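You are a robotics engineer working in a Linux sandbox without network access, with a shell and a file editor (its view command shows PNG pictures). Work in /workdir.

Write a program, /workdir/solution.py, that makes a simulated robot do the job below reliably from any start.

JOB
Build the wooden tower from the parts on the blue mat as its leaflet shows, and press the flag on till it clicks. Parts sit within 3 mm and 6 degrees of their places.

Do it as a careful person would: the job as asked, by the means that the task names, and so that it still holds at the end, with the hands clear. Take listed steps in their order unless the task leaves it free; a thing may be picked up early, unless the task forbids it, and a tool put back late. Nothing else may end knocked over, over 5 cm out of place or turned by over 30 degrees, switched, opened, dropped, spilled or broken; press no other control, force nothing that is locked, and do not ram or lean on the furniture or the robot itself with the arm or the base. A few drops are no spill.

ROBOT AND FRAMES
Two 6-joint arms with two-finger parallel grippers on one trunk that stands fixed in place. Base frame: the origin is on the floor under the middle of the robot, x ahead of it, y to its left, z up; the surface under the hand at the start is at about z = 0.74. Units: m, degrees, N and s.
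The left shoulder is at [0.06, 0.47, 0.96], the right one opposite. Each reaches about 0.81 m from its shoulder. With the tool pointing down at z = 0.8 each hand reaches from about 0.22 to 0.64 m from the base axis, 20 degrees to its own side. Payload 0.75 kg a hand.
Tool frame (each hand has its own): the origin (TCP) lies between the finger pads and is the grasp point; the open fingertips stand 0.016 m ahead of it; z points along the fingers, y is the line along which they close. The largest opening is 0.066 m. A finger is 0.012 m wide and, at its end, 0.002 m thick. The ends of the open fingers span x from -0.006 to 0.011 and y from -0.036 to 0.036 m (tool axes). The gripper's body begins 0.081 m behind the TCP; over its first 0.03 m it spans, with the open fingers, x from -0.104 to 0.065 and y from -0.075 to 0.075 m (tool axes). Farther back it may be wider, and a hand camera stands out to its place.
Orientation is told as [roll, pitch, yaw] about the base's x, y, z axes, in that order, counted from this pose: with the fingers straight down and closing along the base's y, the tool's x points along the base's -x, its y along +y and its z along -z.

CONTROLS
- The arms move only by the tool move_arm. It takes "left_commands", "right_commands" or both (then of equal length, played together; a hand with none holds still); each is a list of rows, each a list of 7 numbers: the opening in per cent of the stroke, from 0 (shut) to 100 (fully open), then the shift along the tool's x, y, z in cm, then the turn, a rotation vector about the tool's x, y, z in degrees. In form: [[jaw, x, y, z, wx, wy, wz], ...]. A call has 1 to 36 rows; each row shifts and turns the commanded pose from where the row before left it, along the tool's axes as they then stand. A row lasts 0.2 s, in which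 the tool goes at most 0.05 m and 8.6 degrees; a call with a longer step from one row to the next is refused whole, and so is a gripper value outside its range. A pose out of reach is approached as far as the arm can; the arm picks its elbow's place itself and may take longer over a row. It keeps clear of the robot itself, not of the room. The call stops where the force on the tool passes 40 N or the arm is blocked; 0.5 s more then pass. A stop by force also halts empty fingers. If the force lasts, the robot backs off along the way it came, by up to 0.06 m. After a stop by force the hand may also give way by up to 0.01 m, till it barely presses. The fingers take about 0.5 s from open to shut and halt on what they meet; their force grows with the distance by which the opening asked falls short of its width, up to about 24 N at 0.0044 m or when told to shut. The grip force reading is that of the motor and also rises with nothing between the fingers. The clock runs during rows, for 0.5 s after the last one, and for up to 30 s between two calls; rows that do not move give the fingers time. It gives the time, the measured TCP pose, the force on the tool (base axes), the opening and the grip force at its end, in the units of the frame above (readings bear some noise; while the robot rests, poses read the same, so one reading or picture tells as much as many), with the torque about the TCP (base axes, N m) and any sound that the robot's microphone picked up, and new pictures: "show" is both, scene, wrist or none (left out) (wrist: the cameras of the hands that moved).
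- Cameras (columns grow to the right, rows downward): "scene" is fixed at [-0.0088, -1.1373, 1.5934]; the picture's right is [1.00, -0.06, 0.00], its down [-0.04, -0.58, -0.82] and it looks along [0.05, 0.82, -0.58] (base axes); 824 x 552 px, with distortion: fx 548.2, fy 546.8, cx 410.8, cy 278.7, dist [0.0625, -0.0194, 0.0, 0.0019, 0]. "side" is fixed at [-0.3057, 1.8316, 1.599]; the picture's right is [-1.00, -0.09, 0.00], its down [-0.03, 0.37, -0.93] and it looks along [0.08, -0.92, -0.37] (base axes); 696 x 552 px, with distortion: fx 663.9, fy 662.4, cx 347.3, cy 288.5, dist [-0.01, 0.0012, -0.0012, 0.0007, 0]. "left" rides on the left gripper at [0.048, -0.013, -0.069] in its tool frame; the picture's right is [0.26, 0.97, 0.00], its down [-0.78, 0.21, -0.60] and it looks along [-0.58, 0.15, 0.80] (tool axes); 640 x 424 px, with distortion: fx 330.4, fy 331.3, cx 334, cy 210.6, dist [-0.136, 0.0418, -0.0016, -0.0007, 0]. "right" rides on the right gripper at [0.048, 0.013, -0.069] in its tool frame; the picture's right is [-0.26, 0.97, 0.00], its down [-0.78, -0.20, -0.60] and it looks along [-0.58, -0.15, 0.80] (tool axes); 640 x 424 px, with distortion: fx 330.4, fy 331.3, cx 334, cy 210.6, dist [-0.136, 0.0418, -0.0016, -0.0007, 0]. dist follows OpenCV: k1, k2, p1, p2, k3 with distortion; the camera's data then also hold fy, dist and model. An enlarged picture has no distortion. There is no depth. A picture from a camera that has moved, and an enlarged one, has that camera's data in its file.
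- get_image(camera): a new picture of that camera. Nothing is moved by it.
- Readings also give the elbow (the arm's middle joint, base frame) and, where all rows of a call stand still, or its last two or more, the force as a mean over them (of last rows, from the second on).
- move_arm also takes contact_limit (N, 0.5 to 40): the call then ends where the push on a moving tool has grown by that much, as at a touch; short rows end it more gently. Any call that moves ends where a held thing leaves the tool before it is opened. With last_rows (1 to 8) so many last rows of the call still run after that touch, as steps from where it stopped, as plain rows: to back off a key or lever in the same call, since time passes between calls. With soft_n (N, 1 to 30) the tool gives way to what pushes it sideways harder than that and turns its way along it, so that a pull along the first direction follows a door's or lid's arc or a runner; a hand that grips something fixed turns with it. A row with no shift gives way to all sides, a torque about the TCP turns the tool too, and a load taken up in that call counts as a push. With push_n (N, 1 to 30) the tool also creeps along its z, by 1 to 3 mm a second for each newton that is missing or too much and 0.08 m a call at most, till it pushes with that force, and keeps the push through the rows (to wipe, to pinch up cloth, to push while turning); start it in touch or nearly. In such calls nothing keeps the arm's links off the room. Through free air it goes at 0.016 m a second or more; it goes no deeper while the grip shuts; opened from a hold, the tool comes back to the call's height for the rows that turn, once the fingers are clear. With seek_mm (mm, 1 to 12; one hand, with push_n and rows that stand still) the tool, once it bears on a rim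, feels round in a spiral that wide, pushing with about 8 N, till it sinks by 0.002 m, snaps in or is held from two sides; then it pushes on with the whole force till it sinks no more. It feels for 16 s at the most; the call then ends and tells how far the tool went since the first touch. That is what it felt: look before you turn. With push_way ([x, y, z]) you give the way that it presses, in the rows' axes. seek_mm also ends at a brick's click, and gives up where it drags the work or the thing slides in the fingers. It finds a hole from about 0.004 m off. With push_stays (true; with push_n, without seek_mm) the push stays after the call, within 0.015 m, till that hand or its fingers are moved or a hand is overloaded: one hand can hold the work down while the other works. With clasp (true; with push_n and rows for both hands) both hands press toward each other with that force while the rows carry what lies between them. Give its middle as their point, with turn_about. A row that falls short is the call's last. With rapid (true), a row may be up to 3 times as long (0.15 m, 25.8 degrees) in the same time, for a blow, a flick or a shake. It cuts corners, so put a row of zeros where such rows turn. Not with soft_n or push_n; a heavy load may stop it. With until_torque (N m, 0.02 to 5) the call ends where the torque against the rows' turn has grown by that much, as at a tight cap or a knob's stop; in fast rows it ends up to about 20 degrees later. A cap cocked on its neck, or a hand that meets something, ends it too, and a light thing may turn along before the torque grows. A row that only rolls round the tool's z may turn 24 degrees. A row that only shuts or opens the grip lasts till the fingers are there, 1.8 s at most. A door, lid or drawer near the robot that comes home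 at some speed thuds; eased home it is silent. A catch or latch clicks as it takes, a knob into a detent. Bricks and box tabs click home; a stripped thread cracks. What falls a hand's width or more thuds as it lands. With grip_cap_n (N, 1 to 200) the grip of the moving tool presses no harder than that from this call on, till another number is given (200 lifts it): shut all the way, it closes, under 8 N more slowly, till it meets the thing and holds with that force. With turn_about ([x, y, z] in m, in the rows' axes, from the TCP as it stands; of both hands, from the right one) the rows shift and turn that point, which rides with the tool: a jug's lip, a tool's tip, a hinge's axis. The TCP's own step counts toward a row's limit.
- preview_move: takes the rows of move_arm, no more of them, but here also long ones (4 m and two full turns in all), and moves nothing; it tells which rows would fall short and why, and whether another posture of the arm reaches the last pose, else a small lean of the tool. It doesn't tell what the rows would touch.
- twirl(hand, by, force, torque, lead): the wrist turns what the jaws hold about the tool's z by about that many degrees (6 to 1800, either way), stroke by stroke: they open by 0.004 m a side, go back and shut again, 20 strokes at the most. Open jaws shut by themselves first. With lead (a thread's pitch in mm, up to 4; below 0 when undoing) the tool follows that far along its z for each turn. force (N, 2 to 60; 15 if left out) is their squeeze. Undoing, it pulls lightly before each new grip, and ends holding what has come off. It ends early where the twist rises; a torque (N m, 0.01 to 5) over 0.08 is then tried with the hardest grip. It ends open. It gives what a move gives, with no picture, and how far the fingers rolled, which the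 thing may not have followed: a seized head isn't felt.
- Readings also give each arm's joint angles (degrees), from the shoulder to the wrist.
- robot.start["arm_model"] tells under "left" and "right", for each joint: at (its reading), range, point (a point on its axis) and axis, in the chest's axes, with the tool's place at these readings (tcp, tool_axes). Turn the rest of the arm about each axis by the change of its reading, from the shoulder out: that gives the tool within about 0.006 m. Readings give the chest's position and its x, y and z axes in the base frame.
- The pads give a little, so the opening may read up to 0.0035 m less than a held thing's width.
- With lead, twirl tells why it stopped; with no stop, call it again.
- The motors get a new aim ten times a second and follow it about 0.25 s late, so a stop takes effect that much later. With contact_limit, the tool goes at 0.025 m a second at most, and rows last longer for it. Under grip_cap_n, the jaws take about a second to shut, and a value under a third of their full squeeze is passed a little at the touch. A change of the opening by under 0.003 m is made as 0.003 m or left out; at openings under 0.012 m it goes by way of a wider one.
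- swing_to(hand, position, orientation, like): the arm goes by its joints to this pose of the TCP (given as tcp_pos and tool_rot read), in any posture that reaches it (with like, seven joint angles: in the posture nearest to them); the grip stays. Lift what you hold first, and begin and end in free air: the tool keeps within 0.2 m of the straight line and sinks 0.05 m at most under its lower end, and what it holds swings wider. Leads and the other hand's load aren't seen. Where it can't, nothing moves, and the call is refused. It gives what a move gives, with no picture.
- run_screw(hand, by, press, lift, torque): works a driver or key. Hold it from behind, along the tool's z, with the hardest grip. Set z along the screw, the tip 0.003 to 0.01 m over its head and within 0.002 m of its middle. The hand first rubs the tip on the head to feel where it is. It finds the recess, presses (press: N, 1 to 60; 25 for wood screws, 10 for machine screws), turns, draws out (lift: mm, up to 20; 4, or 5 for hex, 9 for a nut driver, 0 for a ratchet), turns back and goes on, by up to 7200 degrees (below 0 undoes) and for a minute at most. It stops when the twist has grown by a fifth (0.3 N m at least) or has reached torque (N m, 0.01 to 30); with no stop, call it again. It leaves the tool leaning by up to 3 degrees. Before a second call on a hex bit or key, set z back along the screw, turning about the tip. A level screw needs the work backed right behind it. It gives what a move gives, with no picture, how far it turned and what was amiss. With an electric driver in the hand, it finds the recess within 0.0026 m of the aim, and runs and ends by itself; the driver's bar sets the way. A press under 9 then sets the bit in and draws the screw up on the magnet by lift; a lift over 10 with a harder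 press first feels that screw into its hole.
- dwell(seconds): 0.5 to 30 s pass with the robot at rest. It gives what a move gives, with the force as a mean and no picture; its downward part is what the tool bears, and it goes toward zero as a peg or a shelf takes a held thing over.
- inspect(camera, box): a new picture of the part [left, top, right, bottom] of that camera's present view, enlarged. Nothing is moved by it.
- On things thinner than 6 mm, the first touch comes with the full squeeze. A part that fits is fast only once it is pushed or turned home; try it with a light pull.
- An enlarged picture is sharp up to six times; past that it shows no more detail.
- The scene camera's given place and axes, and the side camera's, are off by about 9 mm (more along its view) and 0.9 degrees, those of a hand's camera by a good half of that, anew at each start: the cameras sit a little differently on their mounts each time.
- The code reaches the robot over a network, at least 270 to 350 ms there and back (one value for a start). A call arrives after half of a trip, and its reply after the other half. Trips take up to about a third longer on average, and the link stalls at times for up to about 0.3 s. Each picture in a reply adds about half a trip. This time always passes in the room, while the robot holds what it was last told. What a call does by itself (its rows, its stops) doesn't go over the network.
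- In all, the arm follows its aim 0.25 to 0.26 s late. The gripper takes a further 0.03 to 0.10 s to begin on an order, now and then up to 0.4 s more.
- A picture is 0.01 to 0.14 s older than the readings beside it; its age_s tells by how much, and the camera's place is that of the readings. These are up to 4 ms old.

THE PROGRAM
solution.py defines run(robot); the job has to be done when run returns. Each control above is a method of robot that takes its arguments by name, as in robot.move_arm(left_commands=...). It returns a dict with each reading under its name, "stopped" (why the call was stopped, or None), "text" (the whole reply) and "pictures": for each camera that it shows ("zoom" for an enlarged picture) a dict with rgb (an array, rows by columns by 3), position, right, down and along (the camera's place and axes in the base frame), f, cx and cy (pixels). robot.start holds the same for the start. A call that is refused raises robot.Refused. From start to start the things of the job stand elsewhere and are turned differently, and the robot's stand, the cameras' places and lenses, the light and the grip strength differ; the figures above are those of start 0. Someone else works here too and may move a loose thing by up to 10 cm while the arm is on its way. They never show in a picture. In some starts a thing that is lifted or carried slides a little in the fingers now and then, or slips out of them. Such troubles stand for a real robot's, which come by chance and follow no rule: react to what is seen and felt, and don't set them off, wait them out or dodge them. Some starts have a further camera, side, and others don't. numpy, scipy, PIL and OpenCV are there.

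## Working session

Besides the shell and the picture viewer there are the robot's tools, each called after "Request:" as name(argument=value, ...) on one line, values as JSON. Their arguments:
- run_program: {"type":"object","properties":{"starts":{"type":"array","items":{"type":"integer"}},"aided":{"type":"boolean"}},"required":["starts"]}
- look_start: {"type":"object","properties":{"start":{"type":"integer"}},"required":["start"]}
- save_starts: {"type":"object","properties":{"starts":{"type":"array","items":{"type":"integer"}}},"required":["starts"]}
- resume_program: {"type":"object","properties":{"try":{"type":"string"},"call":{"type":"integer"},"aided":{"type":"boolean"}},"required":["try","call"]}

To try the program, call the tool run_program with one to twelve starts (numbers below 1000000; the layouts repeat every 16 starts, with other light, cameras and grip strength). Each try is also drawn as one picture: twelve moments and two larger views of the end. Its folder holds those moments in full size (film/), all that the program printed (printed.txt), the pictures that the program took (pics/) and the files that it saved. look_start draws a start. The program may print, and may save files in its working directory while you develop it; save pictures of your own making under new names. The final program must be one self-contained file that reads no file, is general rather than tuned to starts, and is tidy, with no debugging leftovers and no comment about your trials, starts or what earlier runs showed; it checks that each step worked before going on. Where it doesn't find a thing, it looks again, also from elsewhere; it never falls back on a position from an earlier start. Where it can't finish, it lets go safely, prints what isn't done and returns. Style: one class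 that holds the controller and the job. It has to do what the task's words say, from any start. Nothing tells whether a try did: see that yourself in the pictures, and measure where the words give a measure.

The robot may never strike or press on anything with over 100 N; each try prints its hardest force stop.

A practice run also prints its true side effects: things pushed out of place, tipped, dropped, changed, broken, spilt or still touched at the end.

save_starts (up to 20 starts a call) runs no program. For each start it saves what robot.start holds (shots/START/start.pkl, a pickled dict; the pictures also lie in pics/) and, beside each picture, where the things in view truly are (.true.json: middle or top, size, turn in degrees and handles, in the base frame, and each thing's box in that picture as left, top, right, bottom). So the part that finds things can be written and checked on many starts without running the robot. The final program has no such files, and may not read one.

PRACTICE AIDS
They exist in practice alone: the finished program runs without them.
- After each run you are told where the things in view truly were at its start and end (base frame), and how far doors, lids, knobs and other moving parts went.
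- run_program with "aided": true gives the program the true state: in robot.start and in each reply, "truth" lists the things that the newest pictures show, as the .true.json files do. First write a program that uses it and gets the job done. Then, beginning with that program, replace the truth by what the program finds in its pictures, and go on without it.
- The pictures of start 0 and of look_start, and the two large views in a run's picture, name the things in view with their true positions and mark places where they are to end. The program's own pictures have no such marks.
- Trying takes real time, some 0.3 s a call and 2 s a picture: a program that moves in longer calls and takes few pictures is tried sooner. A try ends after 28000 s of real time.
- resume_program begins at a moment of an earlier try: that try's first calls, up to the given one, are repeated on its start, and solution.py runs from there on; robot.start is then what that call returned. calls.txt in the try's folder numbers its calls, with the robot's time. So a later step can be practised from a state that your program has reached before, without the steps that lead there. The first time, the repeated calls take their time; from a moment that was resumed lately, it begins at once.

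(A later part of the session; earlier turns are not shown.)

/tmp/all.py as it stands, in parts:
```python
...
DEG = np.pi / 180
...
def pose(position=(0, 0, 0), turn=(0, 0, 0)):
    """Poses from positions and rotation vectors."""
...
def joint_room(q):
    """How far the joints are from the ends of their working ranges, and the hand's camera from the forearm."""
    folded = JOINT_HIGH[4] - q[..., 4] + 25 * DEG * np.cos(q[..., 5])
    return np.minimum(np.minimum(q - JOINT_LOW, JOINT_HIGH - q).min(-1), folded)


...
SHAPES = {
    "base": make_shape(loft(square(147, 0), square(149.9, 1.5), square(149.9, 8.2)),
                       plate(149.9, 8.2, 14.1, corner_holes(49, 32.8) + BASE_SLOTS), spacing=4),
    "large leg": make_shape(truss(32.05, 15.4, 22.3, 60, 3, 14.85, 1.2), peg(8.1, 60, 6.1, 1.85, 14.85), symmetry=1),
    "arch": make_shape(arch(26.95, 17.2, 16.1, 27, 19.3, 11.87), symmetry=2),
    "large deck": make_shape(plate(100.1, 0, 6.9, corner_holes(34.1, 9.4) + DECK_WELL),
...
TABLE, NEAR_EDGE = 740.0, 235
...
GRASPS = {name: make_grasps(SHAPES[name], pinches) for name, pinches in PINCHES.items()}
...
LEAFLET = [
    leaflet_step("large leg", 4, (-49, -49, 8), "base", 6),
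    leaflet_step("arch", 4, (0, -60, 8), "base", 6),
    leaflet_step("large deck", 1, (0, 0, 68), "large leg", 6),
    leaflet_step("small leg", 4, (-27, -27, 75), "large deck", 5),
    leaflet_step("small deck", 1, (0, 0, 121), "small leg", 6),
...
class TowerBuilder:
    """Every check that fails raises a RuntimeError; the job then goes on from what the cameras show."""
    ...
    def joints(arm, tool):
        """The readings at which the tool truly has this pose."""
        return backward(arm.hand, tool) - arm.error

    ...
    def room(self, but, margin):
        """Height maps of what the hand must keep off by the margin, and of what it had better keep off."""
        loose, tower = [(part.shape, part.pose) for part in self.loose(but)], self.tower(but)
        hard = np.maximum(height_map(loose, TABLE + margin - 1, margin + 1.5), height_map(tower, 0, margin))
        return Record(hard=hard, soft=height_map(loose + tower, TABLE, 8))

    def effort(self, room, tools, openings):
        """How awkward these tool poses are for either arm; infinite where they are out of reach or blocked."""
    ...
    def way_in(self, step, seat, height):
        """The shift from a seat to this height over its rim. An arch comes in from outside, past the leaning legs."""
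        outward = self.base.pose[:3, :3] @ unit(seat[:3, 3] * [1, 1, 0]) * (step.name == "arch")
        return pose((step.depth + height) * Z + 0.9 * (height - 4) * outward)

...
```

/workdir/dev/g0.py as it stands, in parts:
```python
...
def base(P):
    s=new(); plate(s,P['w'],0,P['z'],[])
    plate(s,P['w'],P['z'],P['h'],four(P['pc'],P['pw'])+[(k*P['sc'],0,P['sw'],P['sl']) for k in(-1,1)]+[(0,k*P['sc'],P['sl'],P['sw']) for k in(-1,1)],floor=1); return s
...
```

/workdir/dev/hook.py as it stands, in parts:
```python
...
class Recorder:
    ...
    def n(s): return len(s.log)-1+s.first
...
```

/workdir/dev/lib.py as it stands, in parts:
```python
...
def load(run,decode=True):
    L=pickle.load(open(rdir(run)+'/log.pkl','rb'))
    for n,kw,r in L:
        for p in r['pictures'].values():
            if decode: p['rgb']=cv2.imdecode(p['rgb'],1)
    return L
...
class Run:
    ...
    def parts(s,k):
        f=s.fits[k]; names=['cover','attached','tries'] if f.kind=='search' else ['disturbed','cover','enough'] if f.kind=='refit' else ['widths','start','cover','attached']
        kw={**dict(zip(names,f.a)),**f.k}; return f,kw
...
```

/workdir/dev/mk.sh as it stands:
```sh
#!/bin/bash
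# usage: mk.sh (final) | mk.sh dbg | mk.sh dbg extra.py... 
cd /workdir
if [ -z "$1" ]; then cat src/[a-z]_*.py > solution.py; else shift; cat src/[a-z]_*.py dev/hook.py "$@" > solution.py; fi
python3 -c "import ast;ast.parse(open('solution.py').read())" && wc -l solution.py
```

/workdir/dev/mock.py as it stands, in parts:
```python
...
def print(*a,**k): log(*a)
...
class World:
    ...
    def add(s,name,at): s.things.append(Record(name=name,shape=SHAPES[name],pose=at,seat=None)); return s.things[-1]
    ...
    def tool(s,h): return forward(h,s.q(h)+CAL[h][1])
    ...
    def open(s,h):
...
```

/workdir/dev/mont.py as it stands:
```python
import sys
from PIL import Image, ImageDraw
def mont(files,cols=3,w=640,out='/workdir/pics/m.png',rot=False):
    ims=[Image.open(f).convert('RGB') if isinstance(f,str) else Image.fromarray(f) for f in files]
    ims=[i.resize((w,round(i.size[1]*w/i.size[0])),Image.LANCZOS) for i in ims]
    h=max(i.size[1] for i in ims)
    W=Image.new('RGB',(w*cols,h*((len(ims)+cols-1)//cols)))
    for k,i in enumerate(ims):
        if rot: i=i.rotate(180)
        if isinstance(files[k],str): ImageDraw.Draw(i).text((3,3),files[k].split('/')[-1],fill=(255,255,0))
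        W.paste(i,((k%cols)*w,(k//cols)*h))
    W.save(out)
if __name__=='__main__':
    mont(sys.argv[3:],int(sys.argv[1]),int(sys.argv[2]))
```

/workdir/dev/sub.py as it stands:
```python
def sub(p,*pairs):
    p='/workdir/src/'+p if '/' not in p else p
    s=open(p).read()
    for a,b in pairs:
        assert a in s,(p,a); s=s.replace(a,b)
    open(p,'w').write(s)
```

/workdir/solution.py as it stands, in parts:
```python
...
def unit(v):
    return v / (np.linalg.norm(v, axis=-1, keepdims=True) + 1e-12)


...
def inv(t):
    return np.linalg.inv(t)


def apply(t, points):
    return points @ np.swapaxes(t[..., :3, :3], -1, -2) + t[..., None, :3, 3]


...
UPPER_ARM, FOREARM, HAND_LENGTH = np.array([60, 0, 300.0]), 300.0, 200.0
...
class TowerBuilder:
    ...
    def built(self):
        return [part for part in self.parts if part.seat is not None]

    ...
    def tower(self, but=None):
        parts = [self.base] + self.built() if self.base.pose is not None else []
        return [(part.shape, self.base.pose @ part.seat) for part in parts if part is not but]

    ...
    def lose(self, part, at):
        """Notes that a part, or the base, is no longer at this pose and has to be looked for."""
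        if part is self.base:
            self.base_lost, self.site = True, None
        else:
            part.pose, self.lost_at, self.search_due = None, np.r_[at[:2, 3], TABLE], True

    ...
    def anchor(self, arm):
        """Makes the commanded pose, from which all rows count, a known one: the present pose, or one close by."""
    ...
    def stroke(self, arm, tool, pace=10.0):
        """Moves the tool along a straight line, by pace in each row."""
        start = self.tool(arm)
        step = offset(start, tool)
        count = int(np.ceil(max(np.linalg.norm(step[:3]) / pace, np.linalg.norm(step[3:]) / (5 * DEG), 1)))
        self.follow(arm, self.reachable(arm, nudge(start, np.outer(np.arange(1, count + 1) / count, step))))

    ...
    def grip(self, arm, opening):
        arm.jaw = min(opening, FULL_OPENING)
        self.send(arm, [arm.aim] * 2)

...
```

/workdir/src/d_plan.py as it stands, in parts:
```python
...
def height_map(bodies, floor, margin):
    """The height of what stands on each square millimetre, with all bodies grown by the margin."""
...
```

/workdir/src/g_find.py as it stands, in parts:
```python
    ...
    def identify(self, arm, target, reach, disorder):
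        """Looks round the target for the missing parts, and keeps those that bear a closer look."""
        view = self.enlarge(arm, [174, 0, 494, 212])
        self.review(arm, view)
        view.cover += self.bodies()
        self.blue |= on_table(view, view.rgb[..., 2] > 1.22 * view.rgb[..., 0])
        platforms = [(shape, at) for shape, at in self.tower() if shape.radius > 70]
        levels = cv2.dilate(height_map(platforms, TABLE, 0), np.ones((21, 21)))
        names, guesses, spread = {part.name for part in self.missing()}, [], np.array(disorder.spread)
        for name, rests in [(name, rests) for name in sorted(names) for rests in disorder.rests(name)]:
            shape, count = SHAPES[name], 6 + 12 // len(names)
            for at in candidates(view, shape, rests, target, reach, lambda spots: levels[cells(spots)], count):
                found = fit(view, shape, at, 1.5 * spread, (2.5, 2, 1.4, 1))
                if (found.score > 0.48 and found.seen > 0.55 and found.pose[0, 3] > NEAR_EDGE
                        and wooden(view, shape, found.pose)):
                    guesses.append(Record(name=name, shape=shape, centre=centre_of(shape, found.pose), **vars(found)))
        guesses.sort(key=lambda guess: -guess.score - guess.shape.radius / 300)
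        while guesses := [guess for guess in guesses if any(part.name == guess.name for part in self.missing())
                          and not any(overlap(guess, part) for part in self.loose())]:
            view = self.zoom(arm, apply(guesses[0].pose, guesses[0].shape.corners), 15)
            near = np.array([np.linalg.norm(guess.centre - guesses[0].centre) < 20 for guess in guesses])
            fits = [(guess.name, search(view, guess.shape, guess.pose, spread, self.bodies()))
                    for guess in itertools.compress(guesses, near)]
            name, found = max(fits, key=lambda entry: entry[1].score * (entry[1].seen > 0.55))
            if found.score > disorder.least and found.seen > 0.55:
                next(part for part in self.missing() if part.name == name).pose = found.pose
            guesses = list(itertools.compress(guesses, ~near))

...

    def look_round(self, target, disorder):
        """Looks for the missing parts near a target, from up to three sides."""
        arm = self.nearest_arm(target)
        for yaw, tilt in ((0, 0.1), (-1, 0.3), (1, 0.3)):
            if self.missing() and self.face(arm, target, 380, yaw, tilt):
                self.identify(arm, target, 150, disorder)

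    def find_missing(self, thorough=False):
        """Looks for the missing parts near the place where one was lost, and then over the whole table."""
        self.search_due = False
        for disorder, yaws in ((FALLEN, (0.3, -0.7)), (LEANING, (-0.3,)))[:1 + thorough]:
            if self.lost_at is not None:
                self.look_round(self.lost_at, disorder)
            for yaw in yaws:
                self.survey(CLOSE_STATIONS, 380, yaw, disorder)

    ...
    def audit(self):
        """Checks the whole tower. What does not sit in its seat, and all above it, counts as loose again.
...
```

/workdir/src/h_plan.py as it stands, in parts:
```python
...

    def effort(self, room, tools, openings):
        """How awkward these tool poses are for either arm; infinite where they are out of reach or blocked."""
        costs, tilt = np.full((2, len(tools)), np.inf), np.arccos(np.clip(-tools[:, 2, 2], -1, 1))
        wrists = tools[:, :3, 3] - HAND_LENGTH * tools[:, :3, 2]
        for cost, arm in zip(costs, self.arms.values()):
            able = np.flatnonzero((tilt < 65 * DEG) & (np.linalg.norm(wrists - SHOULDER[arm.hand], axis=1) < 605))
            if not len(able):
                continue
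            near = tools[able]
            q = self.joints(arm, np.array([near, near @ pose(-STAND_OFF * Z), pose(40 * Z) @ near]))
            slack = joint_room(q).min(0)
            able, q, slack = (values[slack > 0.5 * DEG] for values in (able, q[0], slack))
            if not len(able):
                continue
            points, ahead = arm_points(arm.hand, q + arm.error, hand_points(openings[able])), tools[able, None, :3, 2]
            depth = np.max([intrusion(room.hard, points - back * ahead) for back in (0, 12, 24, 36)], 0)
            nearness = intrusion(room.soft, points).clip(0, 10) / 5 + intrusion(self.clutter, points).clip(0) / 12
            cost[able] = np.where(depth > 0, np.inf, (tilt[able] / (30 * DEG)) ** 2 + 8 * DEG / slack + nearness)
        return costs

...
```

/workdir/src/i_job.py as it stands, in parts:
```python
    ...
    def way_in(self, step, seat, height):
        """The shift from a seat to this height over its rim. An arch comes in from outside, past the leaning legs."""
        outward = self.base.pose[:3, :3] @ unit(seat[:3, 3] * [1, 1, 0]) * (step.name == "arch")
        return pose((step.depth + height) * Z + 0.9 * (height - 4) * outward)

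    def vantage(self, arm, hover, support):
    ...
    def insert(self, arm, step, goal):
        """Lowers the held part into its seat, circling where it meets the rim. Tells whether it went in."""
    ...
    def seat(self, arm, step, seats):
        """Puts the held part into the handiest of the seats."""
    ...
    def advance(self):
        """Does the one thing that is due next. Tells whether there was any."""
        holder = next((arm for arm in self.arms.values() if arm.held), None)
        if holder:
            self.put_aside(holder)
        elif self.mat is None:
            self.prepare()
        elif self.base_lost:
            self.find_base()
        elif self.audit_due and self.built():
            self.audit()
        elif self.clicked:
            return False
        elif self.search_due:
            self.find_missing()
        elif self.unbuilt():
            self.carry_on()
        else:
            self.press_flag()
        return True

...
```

View /workdir/pics/m.png

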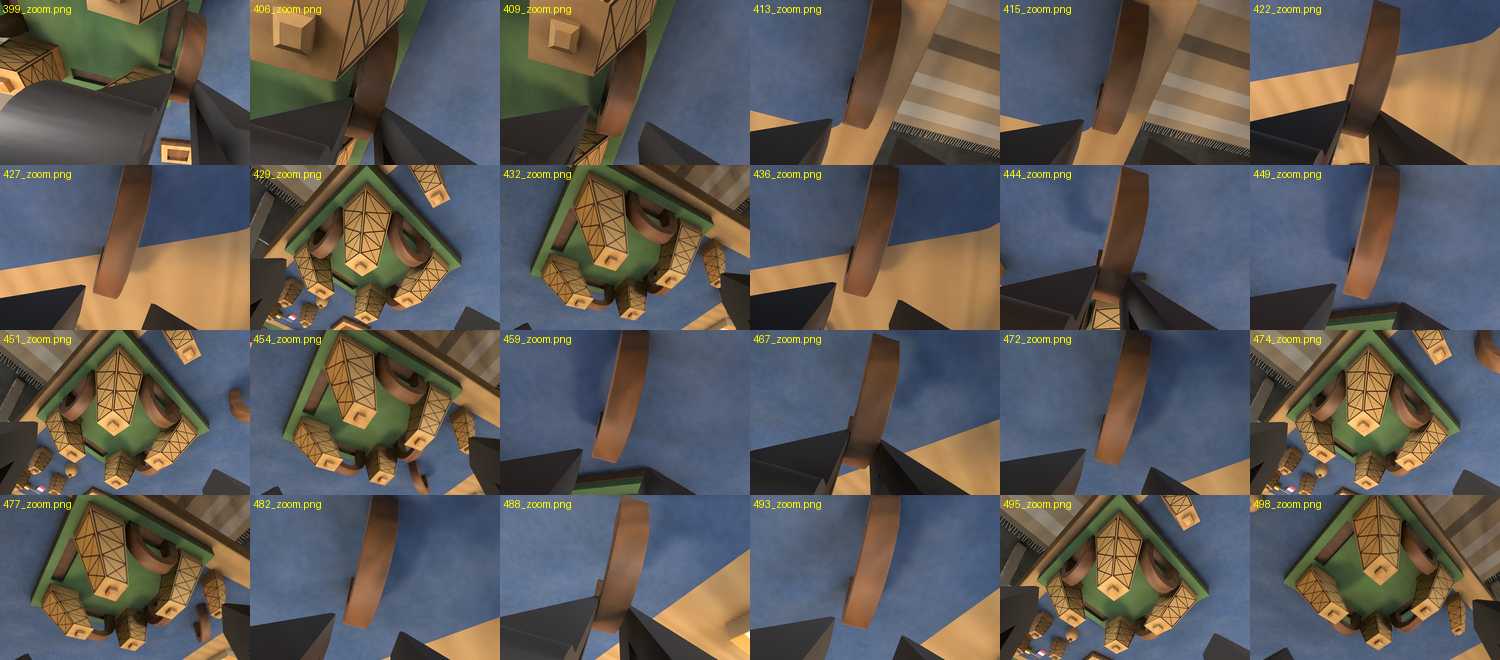

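```bash
cd /workdir; cat > dev/t_far2.py <<'E'
exec(open('/workdir/dev/lib.py').read())
class R: start=load('28.90',False)[0][2]
b=TowerBuilder(R); step=LEAFLET[1]; G=GRASPS['arch']
for p,s in zip(b.parts[:4],LEAFLET[0].seats): p.seat=s
rng=np.random.default_rng(0)
for x in (405,415,422,430):
  row=[]
  for y in (-25,-10,0,10,20,35,60):
    for yaw in (-3,3):
        b.base.pose=pose([x,y,TABLE],yaw*DEG*Z); room=b.room(b.parts[4],2)
        for a in b.arms.values(): a.error=rng.normal(size=6)*[.6,.4,.5,2,1,2]*DEG
        seats=step.seats[1]@SHAPES['arch'].alike
        tools=np.concatenate([b.base.pose@s@G.square_on for s in seats]); op=np.tile(G.openings,len(seats))
        c=b.effort(room,tools,op); w=b.way_in(step,seats[0],20); ok=np.isfinite(c)
        r=np.array([joint_room(b.joints(a,w@tools)) for a in b.arms.values()])/DEG
        r2=np.array([joint_room(b.joints(a,pose(14*Z)@w@tools)) for a in b.arms.values()])/DEG
        row.append('%d/%d/%d/%d'%(ok.sum()//2,(ok&(r>-4)).sum()//2,(ok&(r>.5)).sum()//2,(ok&(r2>.5)).sum()//2))
  print(x,*row)
E
python3 dev/t_far2.py; grep -n "self.effort(" src/*.py
```

```text
405 4/3/3/3 4/4/4/4 4/4/4/4 5/3/2/2 5/3/3/2 5/3/2/2 5/3/2/2 4/4/4/4 4/4/4/4 4/4/3/3 5/4/3/3 5/4/3/3 5/5/5/5 5/5/5/5
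415 3/3/3/3 4/4/2/2 4/3/2/1 3/2/2/2 3/2/2/2 3/2/2/2 3/2/2/2 4/3/2/1 4/3/2/2 4/3/3/3 3/3/3/3 3/3/3/3 5/5/4/4 5/5/5/5
422 3/3/3/2 4/2/1/1 3/1/1/1 2/2/2/2 2/2/2/1 2/2/2/1 2/2/2/2 3/1/1/1 3/1/1/1 3/3/2/2 3/3/2/2 3/3/3/3 5/4/3/3 5/5/4/4
430 3/2/2/1 2/1/1/1 1/1/1/1 2/2/1/0 2/1/1/1 2/1/1/1 2/2/1/0 1/1/1/1 1/1/1/1 2/1/1/1 3/2/1/1 3/3/3/2 4/3/3/3 4/3/3/3
src/h_plan.py:70:            return np.array([self.effort(room, at @ tools, grasps.openings) for at in poses]).reshape(-1, 2, len(tools))
src/h_plan.py:124:        costs = self.effort(self.room(arm.held, -1), goals @ inv(arm.in_hand), np.full(len(goals), arm.opening + 10))
src/i_job.py:255:        costs = varied(self.effort(self.room(flag, 2), at @ PRESSES.tools, PRESSES.openings), self.setbacks)
```

```bash
cd /workdir; cat > /tmp/e.py <<'E'
import sys; sys.path.insert(0,'/workdir/dev')
from sub import sub
sub('h_plan.py',
('''    def effort(self, room, tools, openings):
''','''    def outward(self, name, at):
        """The side from which an arch comes to a place on the base, past the leaning legs. Otherwise nil."""
        way = (at - self.base.pose)[..., :3, 3] * [1, 1, 0]
        return unit(way) * (name == "arch") * (np.linalg.norm(way, axis=-1, keepdims=True) < 75)

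    def effort(self, room, tools, openings, outward=0):
'''),
('''        wrists = tools[:, :3, 3] - HAND_LENGTH * tools[:, :3, 2]
''','''        wrists, hovers = tools[:, :3, 3] - HAND_LENGTH * tools[:, :3, 2], pose(26 * Z + 15 * outward) @ tools
'''),
('''pose(40 * Z) @ near]))''','''pose(40 * Z) @ near, hovers[able]]))'''),
('''            return np.array([self.effort(room, at @ tools, grasps.openings) for at in poses]).reshape(-1, 2, len(tools))
''','''            return np.reshape([self.effort(room, at @ tools, grasps.openings, self.outward(parts[0].name, at))
                               for at in poses], (-1, 2, len(tools)))
'''),
('''        costs = self.effort(self.room(arm.held, -1), goals @ inv(arm.in_hand), np.full(len(goals), arm.opening + 10))
''','''        costs = self.effort(self.room(arm.held, -1), goals @ inv(arm.in_hand), np.full(len(goals), arm.opening + 10),
                            self.outward(arm.held.name, goals))
'''))
sub('i_job.py',
('''        """The shift from a seat to this height over its rim. An arch comes in from outside, past the leaning legs."""
        outward = self.base.pose[:3, :3] @ unit(seat[:3, 3] * [1, 1, 0]) * (step.name == "arch")
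        return pose((step.depth + height) * Z + 0.9 * (height - 4) * outward)
''','''        """The shift from a seat to where its part passes this height over the rim."""
        return pose((step.depth + height) * Z + 0.9 * (height - 4) * self.outward(step.name, self.base.pose @ seat))
'''),
('''        elif self.audit_due and self.built():
            self.audit()
        elif self.clicked:
            return False
        elif self.search_due:
            self.find_missing()
''','''        elif self.search_due:
            self.find_missing()
        elif self.audit_due and self.built():
            self.audit()
        elif self.clicked:
            return False
'''))
sub('g_find.py',
('''        levels = cv2.dilate(height_map(platforms, TABLE, 0), np.ones((21, 21)))
''','''        levels = cv2.dilate(height_map(platforms, TABLE, 0), np.ones((21, 21))).clip(target[2])
'''),
('''    def look_round(self, target, disorder):
        """Looks for the missing parts near a target, from up to three sides."""''','''    def look_round(self, target, reach, disorder):
        """Looks for the missing parts within reach of a target and no lower, from up to three sides."""'''),
('''                self.identify(arm, target, 150, disorder)''','''                self.identify(arm, target, reach, disorder)'''),
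('''        """Looks for the missing parts near the place where one was lost, and then over the whole table."""
        self.search_due = False
''','''        """Looks for the missing parts near the place where one was lost, on top of the tower, and all over."""
        self.search_due, top = False, max(apply(at, shape.corners)[:, 2].max() for shape, at in self.tower())
'''),
('''                self.look_round(self.lost_at, disorder)
''','''                self.look_round(self.lost_at, 150, disorder)
                self.look_round(np.r_[self.base.pose[:2, 3], top], 45, disorder)
'''))
E
python3 /tmp/e.py; grep -n "def height_map" -A16 src/d_plan.py; cat > dev/x_drop.py <<'E'
_insert=TowerBuilder.insert; DROPPED=set(); RNG=[None]
def insert_(s,arm,step,goal):
    if RNG[0] is None: RNG[0]=np.random.default_rng(int(abs(s.arms['left'].error).sum()*1e7))
    rng,part=RNG[0],arm.held
    if id(part) not in DROPPED:
        DROPPED.add(id(part))
        if rng.random()<(0.3 if len(step.seats)==1 else 0.04):
            a,r,h=rng.random()*6.3,rng.random()*7,rng.uniform(6,20)
            s.stroke(arm,pose([r*np.cos(a),r*np.sin(a),0])@s.way_in(step,arm.seat,h)@goal@inv(arm.in_hand),15)
            print('TEST DROP',part.name,'aside %.0f high %.0f'%(r,h),'call',REC[0].n())
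            arm.held=None; s.grip(arm,arm.opening+14); s.lose(part,s.tool(arm)); s.anchor(arm)
            raise RuntimeError('dropped')
    return _insert(s,arm,step,goal)
TowerBuilder.insert=insert_
E
dev/mk.sh; awk 'length>120' solution.py; timeout 500 python3 dev/mock.py 0 3 2>&1 | tail -5
```

```text
135:def height_map(bodies, floor, margin):
136-    """The height of what stands on each square millimetre, with all bodies grown by the margin."""
137-    heights = np.full(MAP_SIZE, floor, "f4")
138-    heights[:TRUNK_FRONT - MAP_CORNER[0]] = TRUNK_TOP
139-    for shape, at in bodies:
140-        for solid, planes in zip(shape.solids, shape.planes @ inv(at)):
141-            rows, columns = (slice(max(c.min() - int(margin) - 1, 0), c.max() + int(margin) + 2)
142-                             for c in cells(apply(at, solid)))
143-            patch, corner = heights[rows, columns], MAP_CORNER + [rows.start, columns.start] + 0.5
144-            x, y = np.indices(patch.shape)[..., None] + corner[:, None, None, None]
145-            upward = planes[:, 2] > -1e-6
146-            rise = np.where(upward, planes[:, 2] + 2e-6, planes[:, 2])
147-            levels = (margin - planes[:, 3] - x * planes[:, 0] - y * planes[:, 1]) / rise
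148-            top = levels[..., upward].min(2)
149-            np.maximum(patch, top * (top > levels[..., ~upward].max(2)), out=patch)
150-    return heights
151-
1862 solution.py
seed 0 OK picks 23 hits 0 setbacks 1 cpu 45 | 
seed 1 OK picks 25 hits 0 setbacks 1 cpu 51 | 
seed 2 OK picks 27 hits 0 setbacks 0 cpu 79 | 
```

```bash
cd /workdir; cp solution.py keep/solution_v8.py; rm -rf keep/src_v8; cp -r src keep/src_v8; dev/mk.sh dbg dev/x_drop.py
```

```text
1978 solution.py
```

Request:
run_program(starts=[105,106,107,110,111,112,113,114], aided=true)

```text
start 105: the program ran to its end; ended at 3310 s after 748 calls; force stops 0; side effects: none; picture: runs/032_start105/film.png
truly, at the start (base frame, m): tower base middle [0.536, 0.007, 0.747], turned 4.0 degrees; large tower leg middle [0.626, 0.128, 0.773], turned -87.0 degrees; large tower leg middle [0.563, 0.233, 0.773], turned -1.0 degrees; large tower leg middle [0.541, 0.155, 0.773], turned -96.0 degrees; large tower leg middle [0.462, 0.183, 0.773], turned -165.0 degrees; tower arch middle [0.378, 0.176, 0.762], turned 148.0 degrees; tower arch middle [0.561, 0.303, 0.762], turned 146.0 degrees; tower arch middle [0.389, 0.014, 0.762], turned 86.0 degrees; tower arch middle [0.465, 0.263, 0.762], turned -29.0 degrees; large tower deck middle [0.545, -0.162, 0.746], turned 78.0 degrees; small tower leg middle [0.296, 0.156, 0.766], turned -9.0 degrees; small tower leg middle [0.411, -0.046, 0.766], turned 16.0 degrees; small tower leg middle [0.341, -0.049, 0.766], turned 54.0 degrees; small tower leg middle [0.326, -0.271, 0.766], turned 175.0 degrees; small tower deck middle [0.39, -0.175, 0.746], turned -69.0 degrees; wide tower shaft middle [0.294, 0.065, 0.765], turned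 138.0 degrees
truly, at the end (base frame, m): tower base middle [0.367, 0.008, 0.747], turned 4.0 degrees; large tower leg middle [0.415, -0.033, 0.781], turned -86.0 degrees; large tower leg middle [0.409, 0.055, 0.781], turned 4.0 degrees; large tower leg middle [0.321, 0.049, 0.781], turned 94.0 degrees; large tower leg middle [0.348, -0.037, 0.77], turned -154.0 degrees; tower arch middle [0.378, 0.176, 0.762], turned 148.0 degrees; tower arch middle [0.561, 0.303, 0.762], turned 146.0 degrees; tower arch middle [0.389, 0.24, 0.762], turned -40.0 degrees; tower arch middle [0.465, 0.263, 0.762], turned -29.0 degrees; large tower deck middle [0.545, -0.162, 0.746], turned 78.0 degrees; small tower leg middle [0.296, 0.156, 0.766], turned -9.0 degrees; small tower leg middle [0.28, -0.191, 0.766], turned 180.0 degrees; small tower leg middle [0.32, -0.211, 0.766], turned 180.0 degrees; small tower leg middle [0.326, -0.271, 0.766], turned 175.0 degrees; small tower deck middle [0.39, -0.175, 0.746], turned -69.0 degrees; wide tower shaft middle [0.32, 0.229, 0.765], turned 50.0 degrees
TEST DROP large leg aside 4 high 12 call 208
Setback: dropped
Setback: the large leg does not go in
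Setback: the large leg does not go in
Setback: the large leg does not go in
Setback: the large leg does not go in
Stopped: a large leg is nowhere to be seen
Not in the tower: large leg, arch, arch, arch, arch, large deck, small leg, small leg, small leg, small leg, small deck, wide shaft, middle shaft, narrow shaft, cabin, dome, flag
real 7419 s, 749 calls

start 106: the program ran to its end; ended at 2525 s after 953 calls; force stops 0; side effects: none; picture: runs/032_start106/film.png
truly, at the start (base frame, m): tower base middle [0.55, -0.055, 0.747], turned -90.0 degrees; large tower leg middle [0.603, 0.096, 0.773], turned -95.0 degrees; large tower leg middle [0.632, 0.164, 0.773], turned 27.0 degrees; large tower leg middle [0.496, 0.091, 0.773], turned -91.0 degrees; large tower leg middle [0.543, 0.207, 0.773], turned 147.0 degrees; tower arch middle [0.341, 0.016, 0.762], turned -11.0 degrees; tower arch middle [0.306, 0.148, 0.762], turned -90.0 degrees; tower arch middle [0.383, 0.071, 0.762], turned -10.0 degrees; tower arch middle [0.392, 0.181, 0.762], turned -30.0 degrees; large tower deck middle [0.619, -0.248, 0.746], turned 104.0 degrees; small tower leg middle [0.332, -0.161, 0.766], turned -100.0 degrees; small tower leg middle [0.322, 0.09, 0.766], turned 172.0 degrees; small tower leg middle [0.407, -0.055, 0.766], turned -103.0 degrees; small tower leg middle [0.407, 0.014, 0.766], turned 32.0 degrees; small tower deck middle [0.474, -0.199, 0.746], turned -79.0 degrees; wide tower shaft middle [0.421, -0.118, 0.765], turned 151.0 degrees
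truly, at the end (base frame, m): tower base middle [0.361, -0.021, 0.747], turned -90.0 degrees; large tower leg middle [0.405, -0.064, 0.781], turned -90.0 degrees; large tower leg middle [0.405, 0.024, 0.781], turned 0.0 degrees; large tower leg middle [0.317, -0.065, 0.781], turned -180.0 degrees; large tower leg middle [0.317, 0.024, 0.781], turned 90.0 degrees; tower arch middle [0.36, -0.081, 0.769], turned 0.0 degrees; tower arch middle [0.42, -0.02, 0.769], turned 90.0 degrees; tower arch middle [0.301, -0.021, 0.769], turned 90.0 degrees; tower arch middle [0.361, 0.04, 0.769], turned -180.0 degrees; large tower deck middle [0.361, -0.02, 0.814], turned 180.0 degrees; small tower leg middle [0.386, 0.004, 0.841], turned 0.0 degrees; small tower leg middle [0.337, -0.045, 0.841], turned 180.0 degrees; small tower leg middle [0.386, -0.045, 0.841], turned -90.0 degrees; small tower leg middle [0.337, 0.004, 0.841], turned 90.0 degrees; small tower deck middle [0.361, -0.021, 0.867], turned -1.0 degrees; wide tower shaft middle [0.361, -0.02, 0.893], turned 179.0 degrees
Setback: the large leg has slipped out
TEST DROP wide shaft aside 3 high 14 call 554
Setback: dropped
TEST DROP narrow shaft aside 7 high 9 call 648
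Setback: dropped
TEST DROP dome aside 1 high 19 call 765
Setback: dropped
Setback: the flag has slipped out
The tower is built and the flag has clicked home.
real 3017 s, 954 calls

start 107: the program ran to its end; ended at 2777 s after 990 calls; force stops 1, the hardest at 40 N; side effects: none; picture: runs/032_start107/film.png
truly, at the start (base frame, m): tower base middle [0.546, -0.053, 0.747], turned 93.0 degrees; large tower leg middle [0.636, 0.077, 0.773], turned -82.0 degrees; large tower leg middle [0.624, 0.166, 0.773], turned 0.0 degrees; large tower leg middle [0.491, 0.07, 0.773], turned -97.0 degrees; large tower leg middle [0.561, 0.166, 0.773], turned 175.0 degrees; tower arch middle [0.367, 0.243, 0.762], turned -168.0 degrees; tower arch middle [0.623, 0.261, 0.762], turned -78.0 degrees; tower arch middle [0.339, 0.117, 0.762], turned 23.0 degrees; tower arch middle [0.345, 0.178, 0.762], turned 99.0 degrees; large tower deck middle [0.605, -0.24, 0.746], turned -89.0 degrees; small tower leg middle [0.482, 0.196, 0.766], turned -23.0 degrees; small tower leg middle [0.4, -0.044, 0.766], turned 29.0 degrees; small tower leg middle [0.416, 0.184, 0.766], turned 163.0 degrees; small tower leg middle [0.411, -0.159, 0.766], turned -64.0 degrees; small tower deck middle [0.333, -0.312, 0.746], turned -84.0 degrees; wide tower shaft middle [0.454, -0.254, 0.765], turned -23.0 degrees
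truly, at the end (base frame, m): tower base middle [0.36, 0.016, 0.747], turned 88.0 degrees; large tower leg middle [0.403, -0.03, 0.781], turned -92.0 degrees; large tower leg middle [0.318, 0.061, 0.781], turned 88.0 degrees; large tower leg middle [0.406, 0.059, 0.781], turned -1.0 degrees; large tower leg middle [0.315, -0.027, 0.781], turned 178.0 degrees; tower arch middle [0.3, 0.018, 0.769], turned 88.0 degrees; tower arch middle [0.42, 0.014, 0.769], turned -92.0 degrees; tower arch middle [0.358, -0.044, 0.769], turned 179.0 degrees; tower arch middle [0.362, 0.076, 0.769], turned -2.0 degrees; large tower deck middle [0.361, 0.015, 0.814], turned -2.0 degrees; small tower leg middle [0.384, -0.009, 0.841], turned -92.0 degrees; small tower leg middle [0.386, 0.039, 0.841], turned -2.0 degrees; small tower leg middle [0.336, -0.008, 0.841], turned 178.0 degrees; small tower leg middle [0.338, 0.04, 0.841], turned 88.0 degrees; small tower deck middle [0.36, 0.015, 0.867], turned 88.0 degrees; wide tower shaft middle [0.361, 0.015, 0.893], turned -92.0 degrees
Setback: stopped in row 10 (left hand): the force on the tool passed its limit at 40 N (the readings are from after the stop); the commanded pose is now the measured one
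Setback: the large leg is not where it was
Setback: the large leg has slipped out
TEST DROP middle shaft aside 5 high 9 call 606
Setback: dropped
TEST DROP dome aside 1 high 11 call 753
Setback: dropped
Setback: the flag is not where it was
Setback: the flag is not where it was
Setback: the flag is not where it was
The tower is built and the flag has clicked home.
real 3661 s, 991 calls

start 110: the program ran to its end; ended at 1492 s after 556 calls; force stops 0; side effects: none; picture: runs/032_start110/film.png
truly, at the start (base frame, m): tower base middle [0.587, -0.015, 0.747], turned -87.0 degrees; large tower leg middle [0.662, 0.142, 0.773], turned -85.0 degrees; large tower leg middle [0.612, 0.235, 0.773], turned -4.0 degrees; large tower leg middle [0.507, 0.114, 0.773], turned -84.0 degrees; large tower leg middle [0.518, 0.187, 0.773], turned 165.0 degrees; tower arch middle [0.289, 0.184, 0.762], turned -97.0 degrees; tower arch middle [0.441, 0.241, 0.762], turned -83.0 degrees; tower arch middle [0.455, 0.132, 0.762], turned -74.0 degrees; tower arch middle [0.443, -0.099, 0.762], turned -105.0 degrees; large tower deck middle [0.619, -0.196, 0.746], turned 173.0 degrees; small tower leg middle [0.354, 0.253, 0.766], turned 138.0 degrees; small tower leg middle [0.357, 0.183, 0.766], turned -24.0 degrees; small tower leg middle [0.381, 0.052, 0.766], turned 84.0 degrees; small tower leg middle [0.453, 0.016, 0.766], turned 171.0 degrees; small tower deck middle [0.504, -0.234, 0.746], turned 163.0 degrees; wide tower shaft middle [0.338, -0.13, 0.765], turned -122.0 degrees
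truly, at the end (base frame, m): tower base middle [0.357, -0.004, 0.747], turned -91.0 degrees; large tower leg middle [0.4, -0.049, 0.781], turned -91.0 degrees; large tower leg middle [0.402, 0.039, 0.781], turned -1.0 degrees; large tower leg middle [0.312, -0.047, 0.781], turned 179.0 degrees; large tower leg middle [0.315, 0.041, 0.781], turned 89.0 degrees; tower arch middle [0.297, -0.003, 0.769], turned -92.0 degrees; tower arch middle [0.359, 0.056, 0.769], turned -1.0 degrees; tower arch middle [0.437, -0.008, 0.758], turned -97.0 degrees; tower arch middle [0.355, -0.064, 0.769], turned 178.0 degrees; large tower deck middle [0.619, -0.196, 0.746], turned 173.0 degrees; small tower leg middle [0.354, 0.253, 0.766], turned 138.0 degrees; small tower leg middle [0.357, 0.183, 0.766], turned -24.0 degrees; small tower leg middle [0.332, -0.239, 0.766], turned -179.0 degrees; small tower leg middle [0.404, 0.232, 0.766], turned -60.0 degrees; small tower deck middle [0.504, -0.234, 0.746], turned 163.0 degrees; wide tower shaft middle [0.338, -0.13, 0.765], turned -122.0 degrees
TEST DROP arch aside 6 high 6 call 339
Setback: dropped
Setback: there is no way to carry the arch
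Setback: the arch is not where it was
Setback: the arch is not where it was
Setback: there is no way to carry the arch
Stopped: there is no way to carry the arch
Not in the tower: arch, large deck, small leg, small leg, small leg, small leg, small deck, wide shaft, middle shaft, narrow shaft, cabin, dome, flag
real 1979 s, 557 calls

start 111: the program ran to its end; ended at 3027 s after 746 calls; force stops 0; side effects: none; picture: runs/032_start111/film.png
truly, at the start (base frame, m): tower base middle [0.549, -0.047, 0.747], turned -86.0 degrees; large tower leg middle [0.596, 0.078, 0.773], turned -86.0 degrees; large tower leg middle [0.656, 0.079, 0.773], turned -2.0 degrees; large tower leg middle [0.477, 0.109, 0.773], turned -82.0 degrees; large tower leg middle [0.613, 0.164, 0.773], turned 177.0 degrees; tower arch middle [0.309, -0.06, 0.762], turned -107.0 degrees; tower arch middle [0.663, -0.101, 0.762], turned 103.0 degrees; tower arch middle [0.388, 0.191, 0.762], turned -53.0 degrees; tower arch middle [0.544, 0.135, 0.762], turned 96.0 degrees; large tower deck middle [0.614, -0.238, 0.746], turned 75.0 degrees; small tower leg middle [0.484, 0.223, 0.766], turned -77.0 degrees; small tower leg middle [0.313, 0.126, 0.766], turned -10.0 degrees; small tower leg middle [0.428, -0.118, 0.766], turned 45.0 degrees; small tower leg middle [0.376, -0.069, 0.766], turned 74.0 degrees; small tower deck middle [0.439, -0.219, 0.746], turned -88.0 degrees; wide tower shaft middle [0.4, 0.061, 0.765], turned -75.0 degrees
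truly, at the end (base frame, m): tower base middle [0.36, -0.004, 0.747], turned -92.0 degrees; large tower leg middle [0.403, -0.05, 0.781], turned -92.0 degrees; large tower leg middle [0.406, 0.038, 0.781], turned -2.0 degrees; large tower leg middle [0.315, -0.047, 0.781], turned 178.0 degrees; large tower leg middle [0.318, 0.041, 0.781], turned 88.0 degrees; tower arch middle [0.359, -0.064, 0.769], turned 178.0 degrees; tower arch middle [0.42, -0.006, 0.769], turned -93.0 degrees; tower arch middle [0.362, 0.056, 0.769], turned 178.0 degrees; tower arch middle [0.3, -0.002, 0.769], turned -92.0 degrees; large tower deck middle [0.361, -0.005, 0.814], turned 88.0 degrees; small tower leg middle [0.384, -0.03, 0.841], turned -92.0 degrees; small tower leg middle [0.338, -0.024, 0.846], turned 177.0 degrees; small tower leg middle [0.385, 0.018, 0.841], turned -2.0 degrees; small tower leg middle [0.338, 0.02, 0.841], turned 89.0 degrees; small tower deck middle [0.439, -0.219, 0.746], turned -88.0 degrees; wide tower shaft middle [0.45, 0.171, 0.765], turned -170.0 degrees
TEST DROP small leg aside 5 high 8 call 485
Setback: dropped
Stopped: a small leg is nowhere to be seen
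Not in the tower: small leg, small deck, wide shaft, middle shaft, narrow shaft, cabin, dome, flag
real 6551 s, 747 calls

start 112: the program ran to its end; ended at 3097 s after 742 calls; force stops 0; side effects: none; picture: runs/032_start112/film.png
truly, at the start (base frame, m): tower base middle [0.533, -0.097, 0.747], turned -84.0 degrees; large tower leg middle [0.558, 0.03, 0.773], turned -66.0 degrees; large tower leg middle [0.601, 0.135, 0.773], turned -17.0 degrees; large tower leg middle [0.487, 0.033, 0.773], turned -90.0 degrees; large tower leg middle [0.518, 0.142, 0.773], turned 158.0 degrees; tower arch middle [0.374, -0.262, 0.762], turned 128.0 degrees; tower arch middle [0.307, 0.128, 0.762], turned -170.0 degrees; tower arch middle [0.458, 0.114, 0.762], turned -74.0 degrees; tower arch middle [0.282, 0.233, 0.762], turned 124.0 degrees; large tower deck middle [0.568, -0.262, 0.746], turned -88.0 degrees; small tower leg middle [0.3, 0.076, 0.766], turned -161.0 degrees; small tower leg middle [0.339, -0.179, 0.766], turned -114.0 degrees; small tower leg middle [0.4, 0.149, 0.766], turned 164.0 degrees; small tower leg middle [0.375, -0.037, 0.766], turned -93.0 degrees; small tower deck middle [0.36, -0.345, 0.746], turned 147.0 degrees; wide tower shaft middle [0.531, -0.361, 0.765], turned 96.0 degrees
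truly, at the end (base frame, m): tower base middle [0.362, -0.005, 0.747], turned -92.0 degrees; large tower leg middle [0.32, 0.041, 0.781], turned 88.0 degrees; large tower leg middle [0.404, -0.05, 0.781], turned -92.0 degrees; large tower leg middle [0.408, 0.038, 0.781], turned -3.0 degrees; large tower leg middle [0.316, -0.047, 0.781], turned 178.0 degrees; tower arch middle [0.359, -0.065, 0.769], turned -2.0 degrees; tower arch middle [0.364, 0.055, 0.769], turned -2.0 degrees; tower arch middle [0.422, -0.007, 0.769], turned -92.0 degrees; tower arch middle [0.302, -0.002, 0.769], turned 88.0 degrees; large tower deck middle [0.362, -0.004, 0.814], turned -2.0 degrees; small tower leg middle [0.346, 0.0, 0.83], turned 144.0 degrees; small tower leg middle [0.339, 0.021, 0.841], turned 88.0 degrees; small tower leg middle [0.388, 0.019, 0.841], turned -2.0 degrees; small tower leg middle [0.386, -0.029, 0.841], turned -92.0 degrees; small tower deck middle [0.36, -0.345, 0.746], turned 147.0 degrees; wide tower shaft middle [0.531, -0.361, 0.765], turned 96.0 degrees
TEST DROP arch aside 4 high 11 call 353
Setback: dropped
TEST DROP small leg aside 5 high 7 call 494
Setback: dropped
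Stopped: a small leg is nowhere to be seen
Not in the tower: small leg, small deck, wide shaft, middle shaft, narrow shaft, cabin, dome, flag
real 6532 s, 743 calls

start 113: the program ran to its end; ended at 3531 s after 1063 calls; force stops 0; side effects: none; picture: runs/032_start113/film.png
truly, at the start (base frame, m): tower base middle [0.559, -0.019, 0.747], turned -164.0 degrees; large tower leg middle [0.63, 0.134, 0.773], turned -94.0 degrees; large tower leg middle [0.564, 0.212, 0.773], turned 23.0 degrees; large tower leg middle [0.516, 0.129, 0.773], turned -88.0 degrees; large tower leg middle [0.497, 0.249, 0.773], turned -177.0 degrees; tower arch middle [0.653, 0.314, 0.762], turned 77.0 degrees; tower arch middle [0.588, 0.289, 0.762], turned -149.0 degrees; tower arch middle [0.429, -0.029, 0.762], turned -94.0 degrees; tower arch middle [0.412, 0.247, 0.762], turned 5.0 degrees; large tower deck middle [0.586, -0.209, 0.746], turned -173.0 degrees; small tower leg middle [0.333, 0.216, 0.766], turned 100.0 degrees; small tower leg middle [0.301, 0.172, 0.766], turned -174.0 degrees; small tower leg middle [0.36, -0.174, 0.766], turned -55.0 degrees; small tower leg middle [0.348, 0.108, 0.766], turned 115.0 degrees; small tower deck middle [0.461, -0.247, 0.746], turned 101.0 degrees; wide tower shaft middle [0.278, -0.221, 0.765], turned -100.0 degrees
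truly, at the end (base frame, m): tower base middle [0.36, -0.003, 0.747], turned 179.0 degrees; large tower leg middle [0.404, -0.047, 0.781], turned -91.0 degrees; large tower leg middle [0.405, 0.041, 0.781], turned 0.0 degrees; large tower leg middle [0.317, 0.041, 0.781], turned 89.0 degrees; large tower leg middle [0.316, -0.047, 0.781], turned 179.0 degrees; tower arch middle [0.42, -0.004, 0.769], turned 90.0 degrees; tower arch middle [0.3, -0.003, 0.769], turned -90.0 degrees; tower arch middle [0.36, -0.063, 0.769], turned 179.0 degrees; tower arch middle [0.361, 0.057, 0.769], turned 179.0 degrees; large tower deck middle [0.361, -0.003, 0.814], turned -90.0 degrees; small tower leg middle [0.337, -0.027, 0.841], turned 180.0 degrees; small tower leg middle [0.385, 0.021, 0.841], turned 0.0 degrees; small tower leg middle [0.337, 0.021, 0.841], turned 90.0 degrees; small tower leg middle [0.385, -0.027, 0.841], turned -90.0 degrees; small tower deck middle [0.361, -0.003, 0.867], turned 0.0 degrees; wide tower shaft middle [0.362, -0.003, 0.893], turned 180.0 degrees
Setback: the large leg has slipped out
TEST DROP large leg aside 4 high 18 call 220
Setback: dropped
TEST DROP small leg aside 5 high 18 call 645
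Setback: dropped
TEST DROP narrow shaft aside 3 high 7 call 834
Setback: dropped
The tower is built and the flag has clicked home.
real 5353 s, 1064 calls

start 114: the program ran to its end; ended at 2178 s after 793 calls; force stops 0; side effects: none; picture: runs/032_start114/film.png
truly, at the start (base frame, m): tower base middle [0.501, 0.012, 0.747], turned -92.0 degrees; large tower leg middle [0.578, 0.145, 0.773], turned -104.0 degrees; large tower leg middle [0.59, 0.217, 0.773], turned -1.0 degrees; large tower leg middle [0.477, 0.151, 0.773], turned -84.0 degrees; large tower leg middle [0.389, 0.186, 0.773], turned -145.0 degrees; tower arch middle [0.383, -0.045, 0.762], turned -95.0 degrees; tower arch middle [0.39, 0.034, 0.762], turned -99.0 degrees; tower arch middle [0.305, 0.018, 0.762], turned -98.0 degrees; tower arch middle [0.323, 0.35, 0.762], turned 156.0 degrees; large tower deck middle [0.563, -0.212, 0.746], turned 101.0 degrees; small tower leg middle [0.303, 0.26, 0.766], turned 61.0 degrees; small tower leg middle [0.282, 0.088, 0.766], turned -16.0 degrees; small tower leg middle [0.36, 0.128, 0.766], turned 176.0 degrees; small tower leg middle [0.269, -0.055, 0.766], turned 59.0 degrees; small tower deck middle [0.441, -0.202, 0.746], turned -69.0 degrees; wide tower shaft middle [0.315, -0.12, 0.765], turned -29.0 degrees
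truly, at the end (base frame, m): tower base middle [0.409, 0.022, 0.747], turned -89.0 degrees; large tower leg middle [0.454, -0.02, 0.781], turned -89.0 degrees; large tower leg middle [0.452, 0.068, 0.781], turned 1.0 degrees; large tower leg middle [0.366, -0.022, 0.781], turned -179.0 degrees; large tower leg middle [0.364, 0.066, 0.781], turned 91.0 degrees; tower arch middle [0.41, -0.037, 0.769], turned -179.0 degrees; tower arch middle [0.408, 0.083, 0.769], turned 1.0 degrees; tower arch middle [0.349, 0.021, 0.769], turned -88.0 degrees; tower arch middle [0.469, 0.024, 0.769], turned -89.0 degrees; large tower deck middle [0.409, 0.023, 0.814], turned -179.0 degrees; small tower leg middle [0.385, -0.002, 0.841], turned -179.0 degrees; small tower leg middle [0.384, 0.047, 0.841], turned 91.0 degrees; small tower leg middle [0.432, 0.048, 0.841], turned 1.0 degrees; small tower leg middle [0.433, 0.0, 0.841], turned -88.0 degrees; small tower deck middle [0.408, 0.023, 0.867], turned -89.0 degrees; wide tower shaft middle [0.409, 0.023, 0.893], turned -89.0 degrees
TEST DROP small leg aside 1 high 10 call 366
Setback: dropped
TEST DROP cabin aside 2 high 17 call 543
Setback: dropped
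Setback: the cabin is not where it was
The tower is built and the flag has clicked home.
real 2694 s, 794 calls
```

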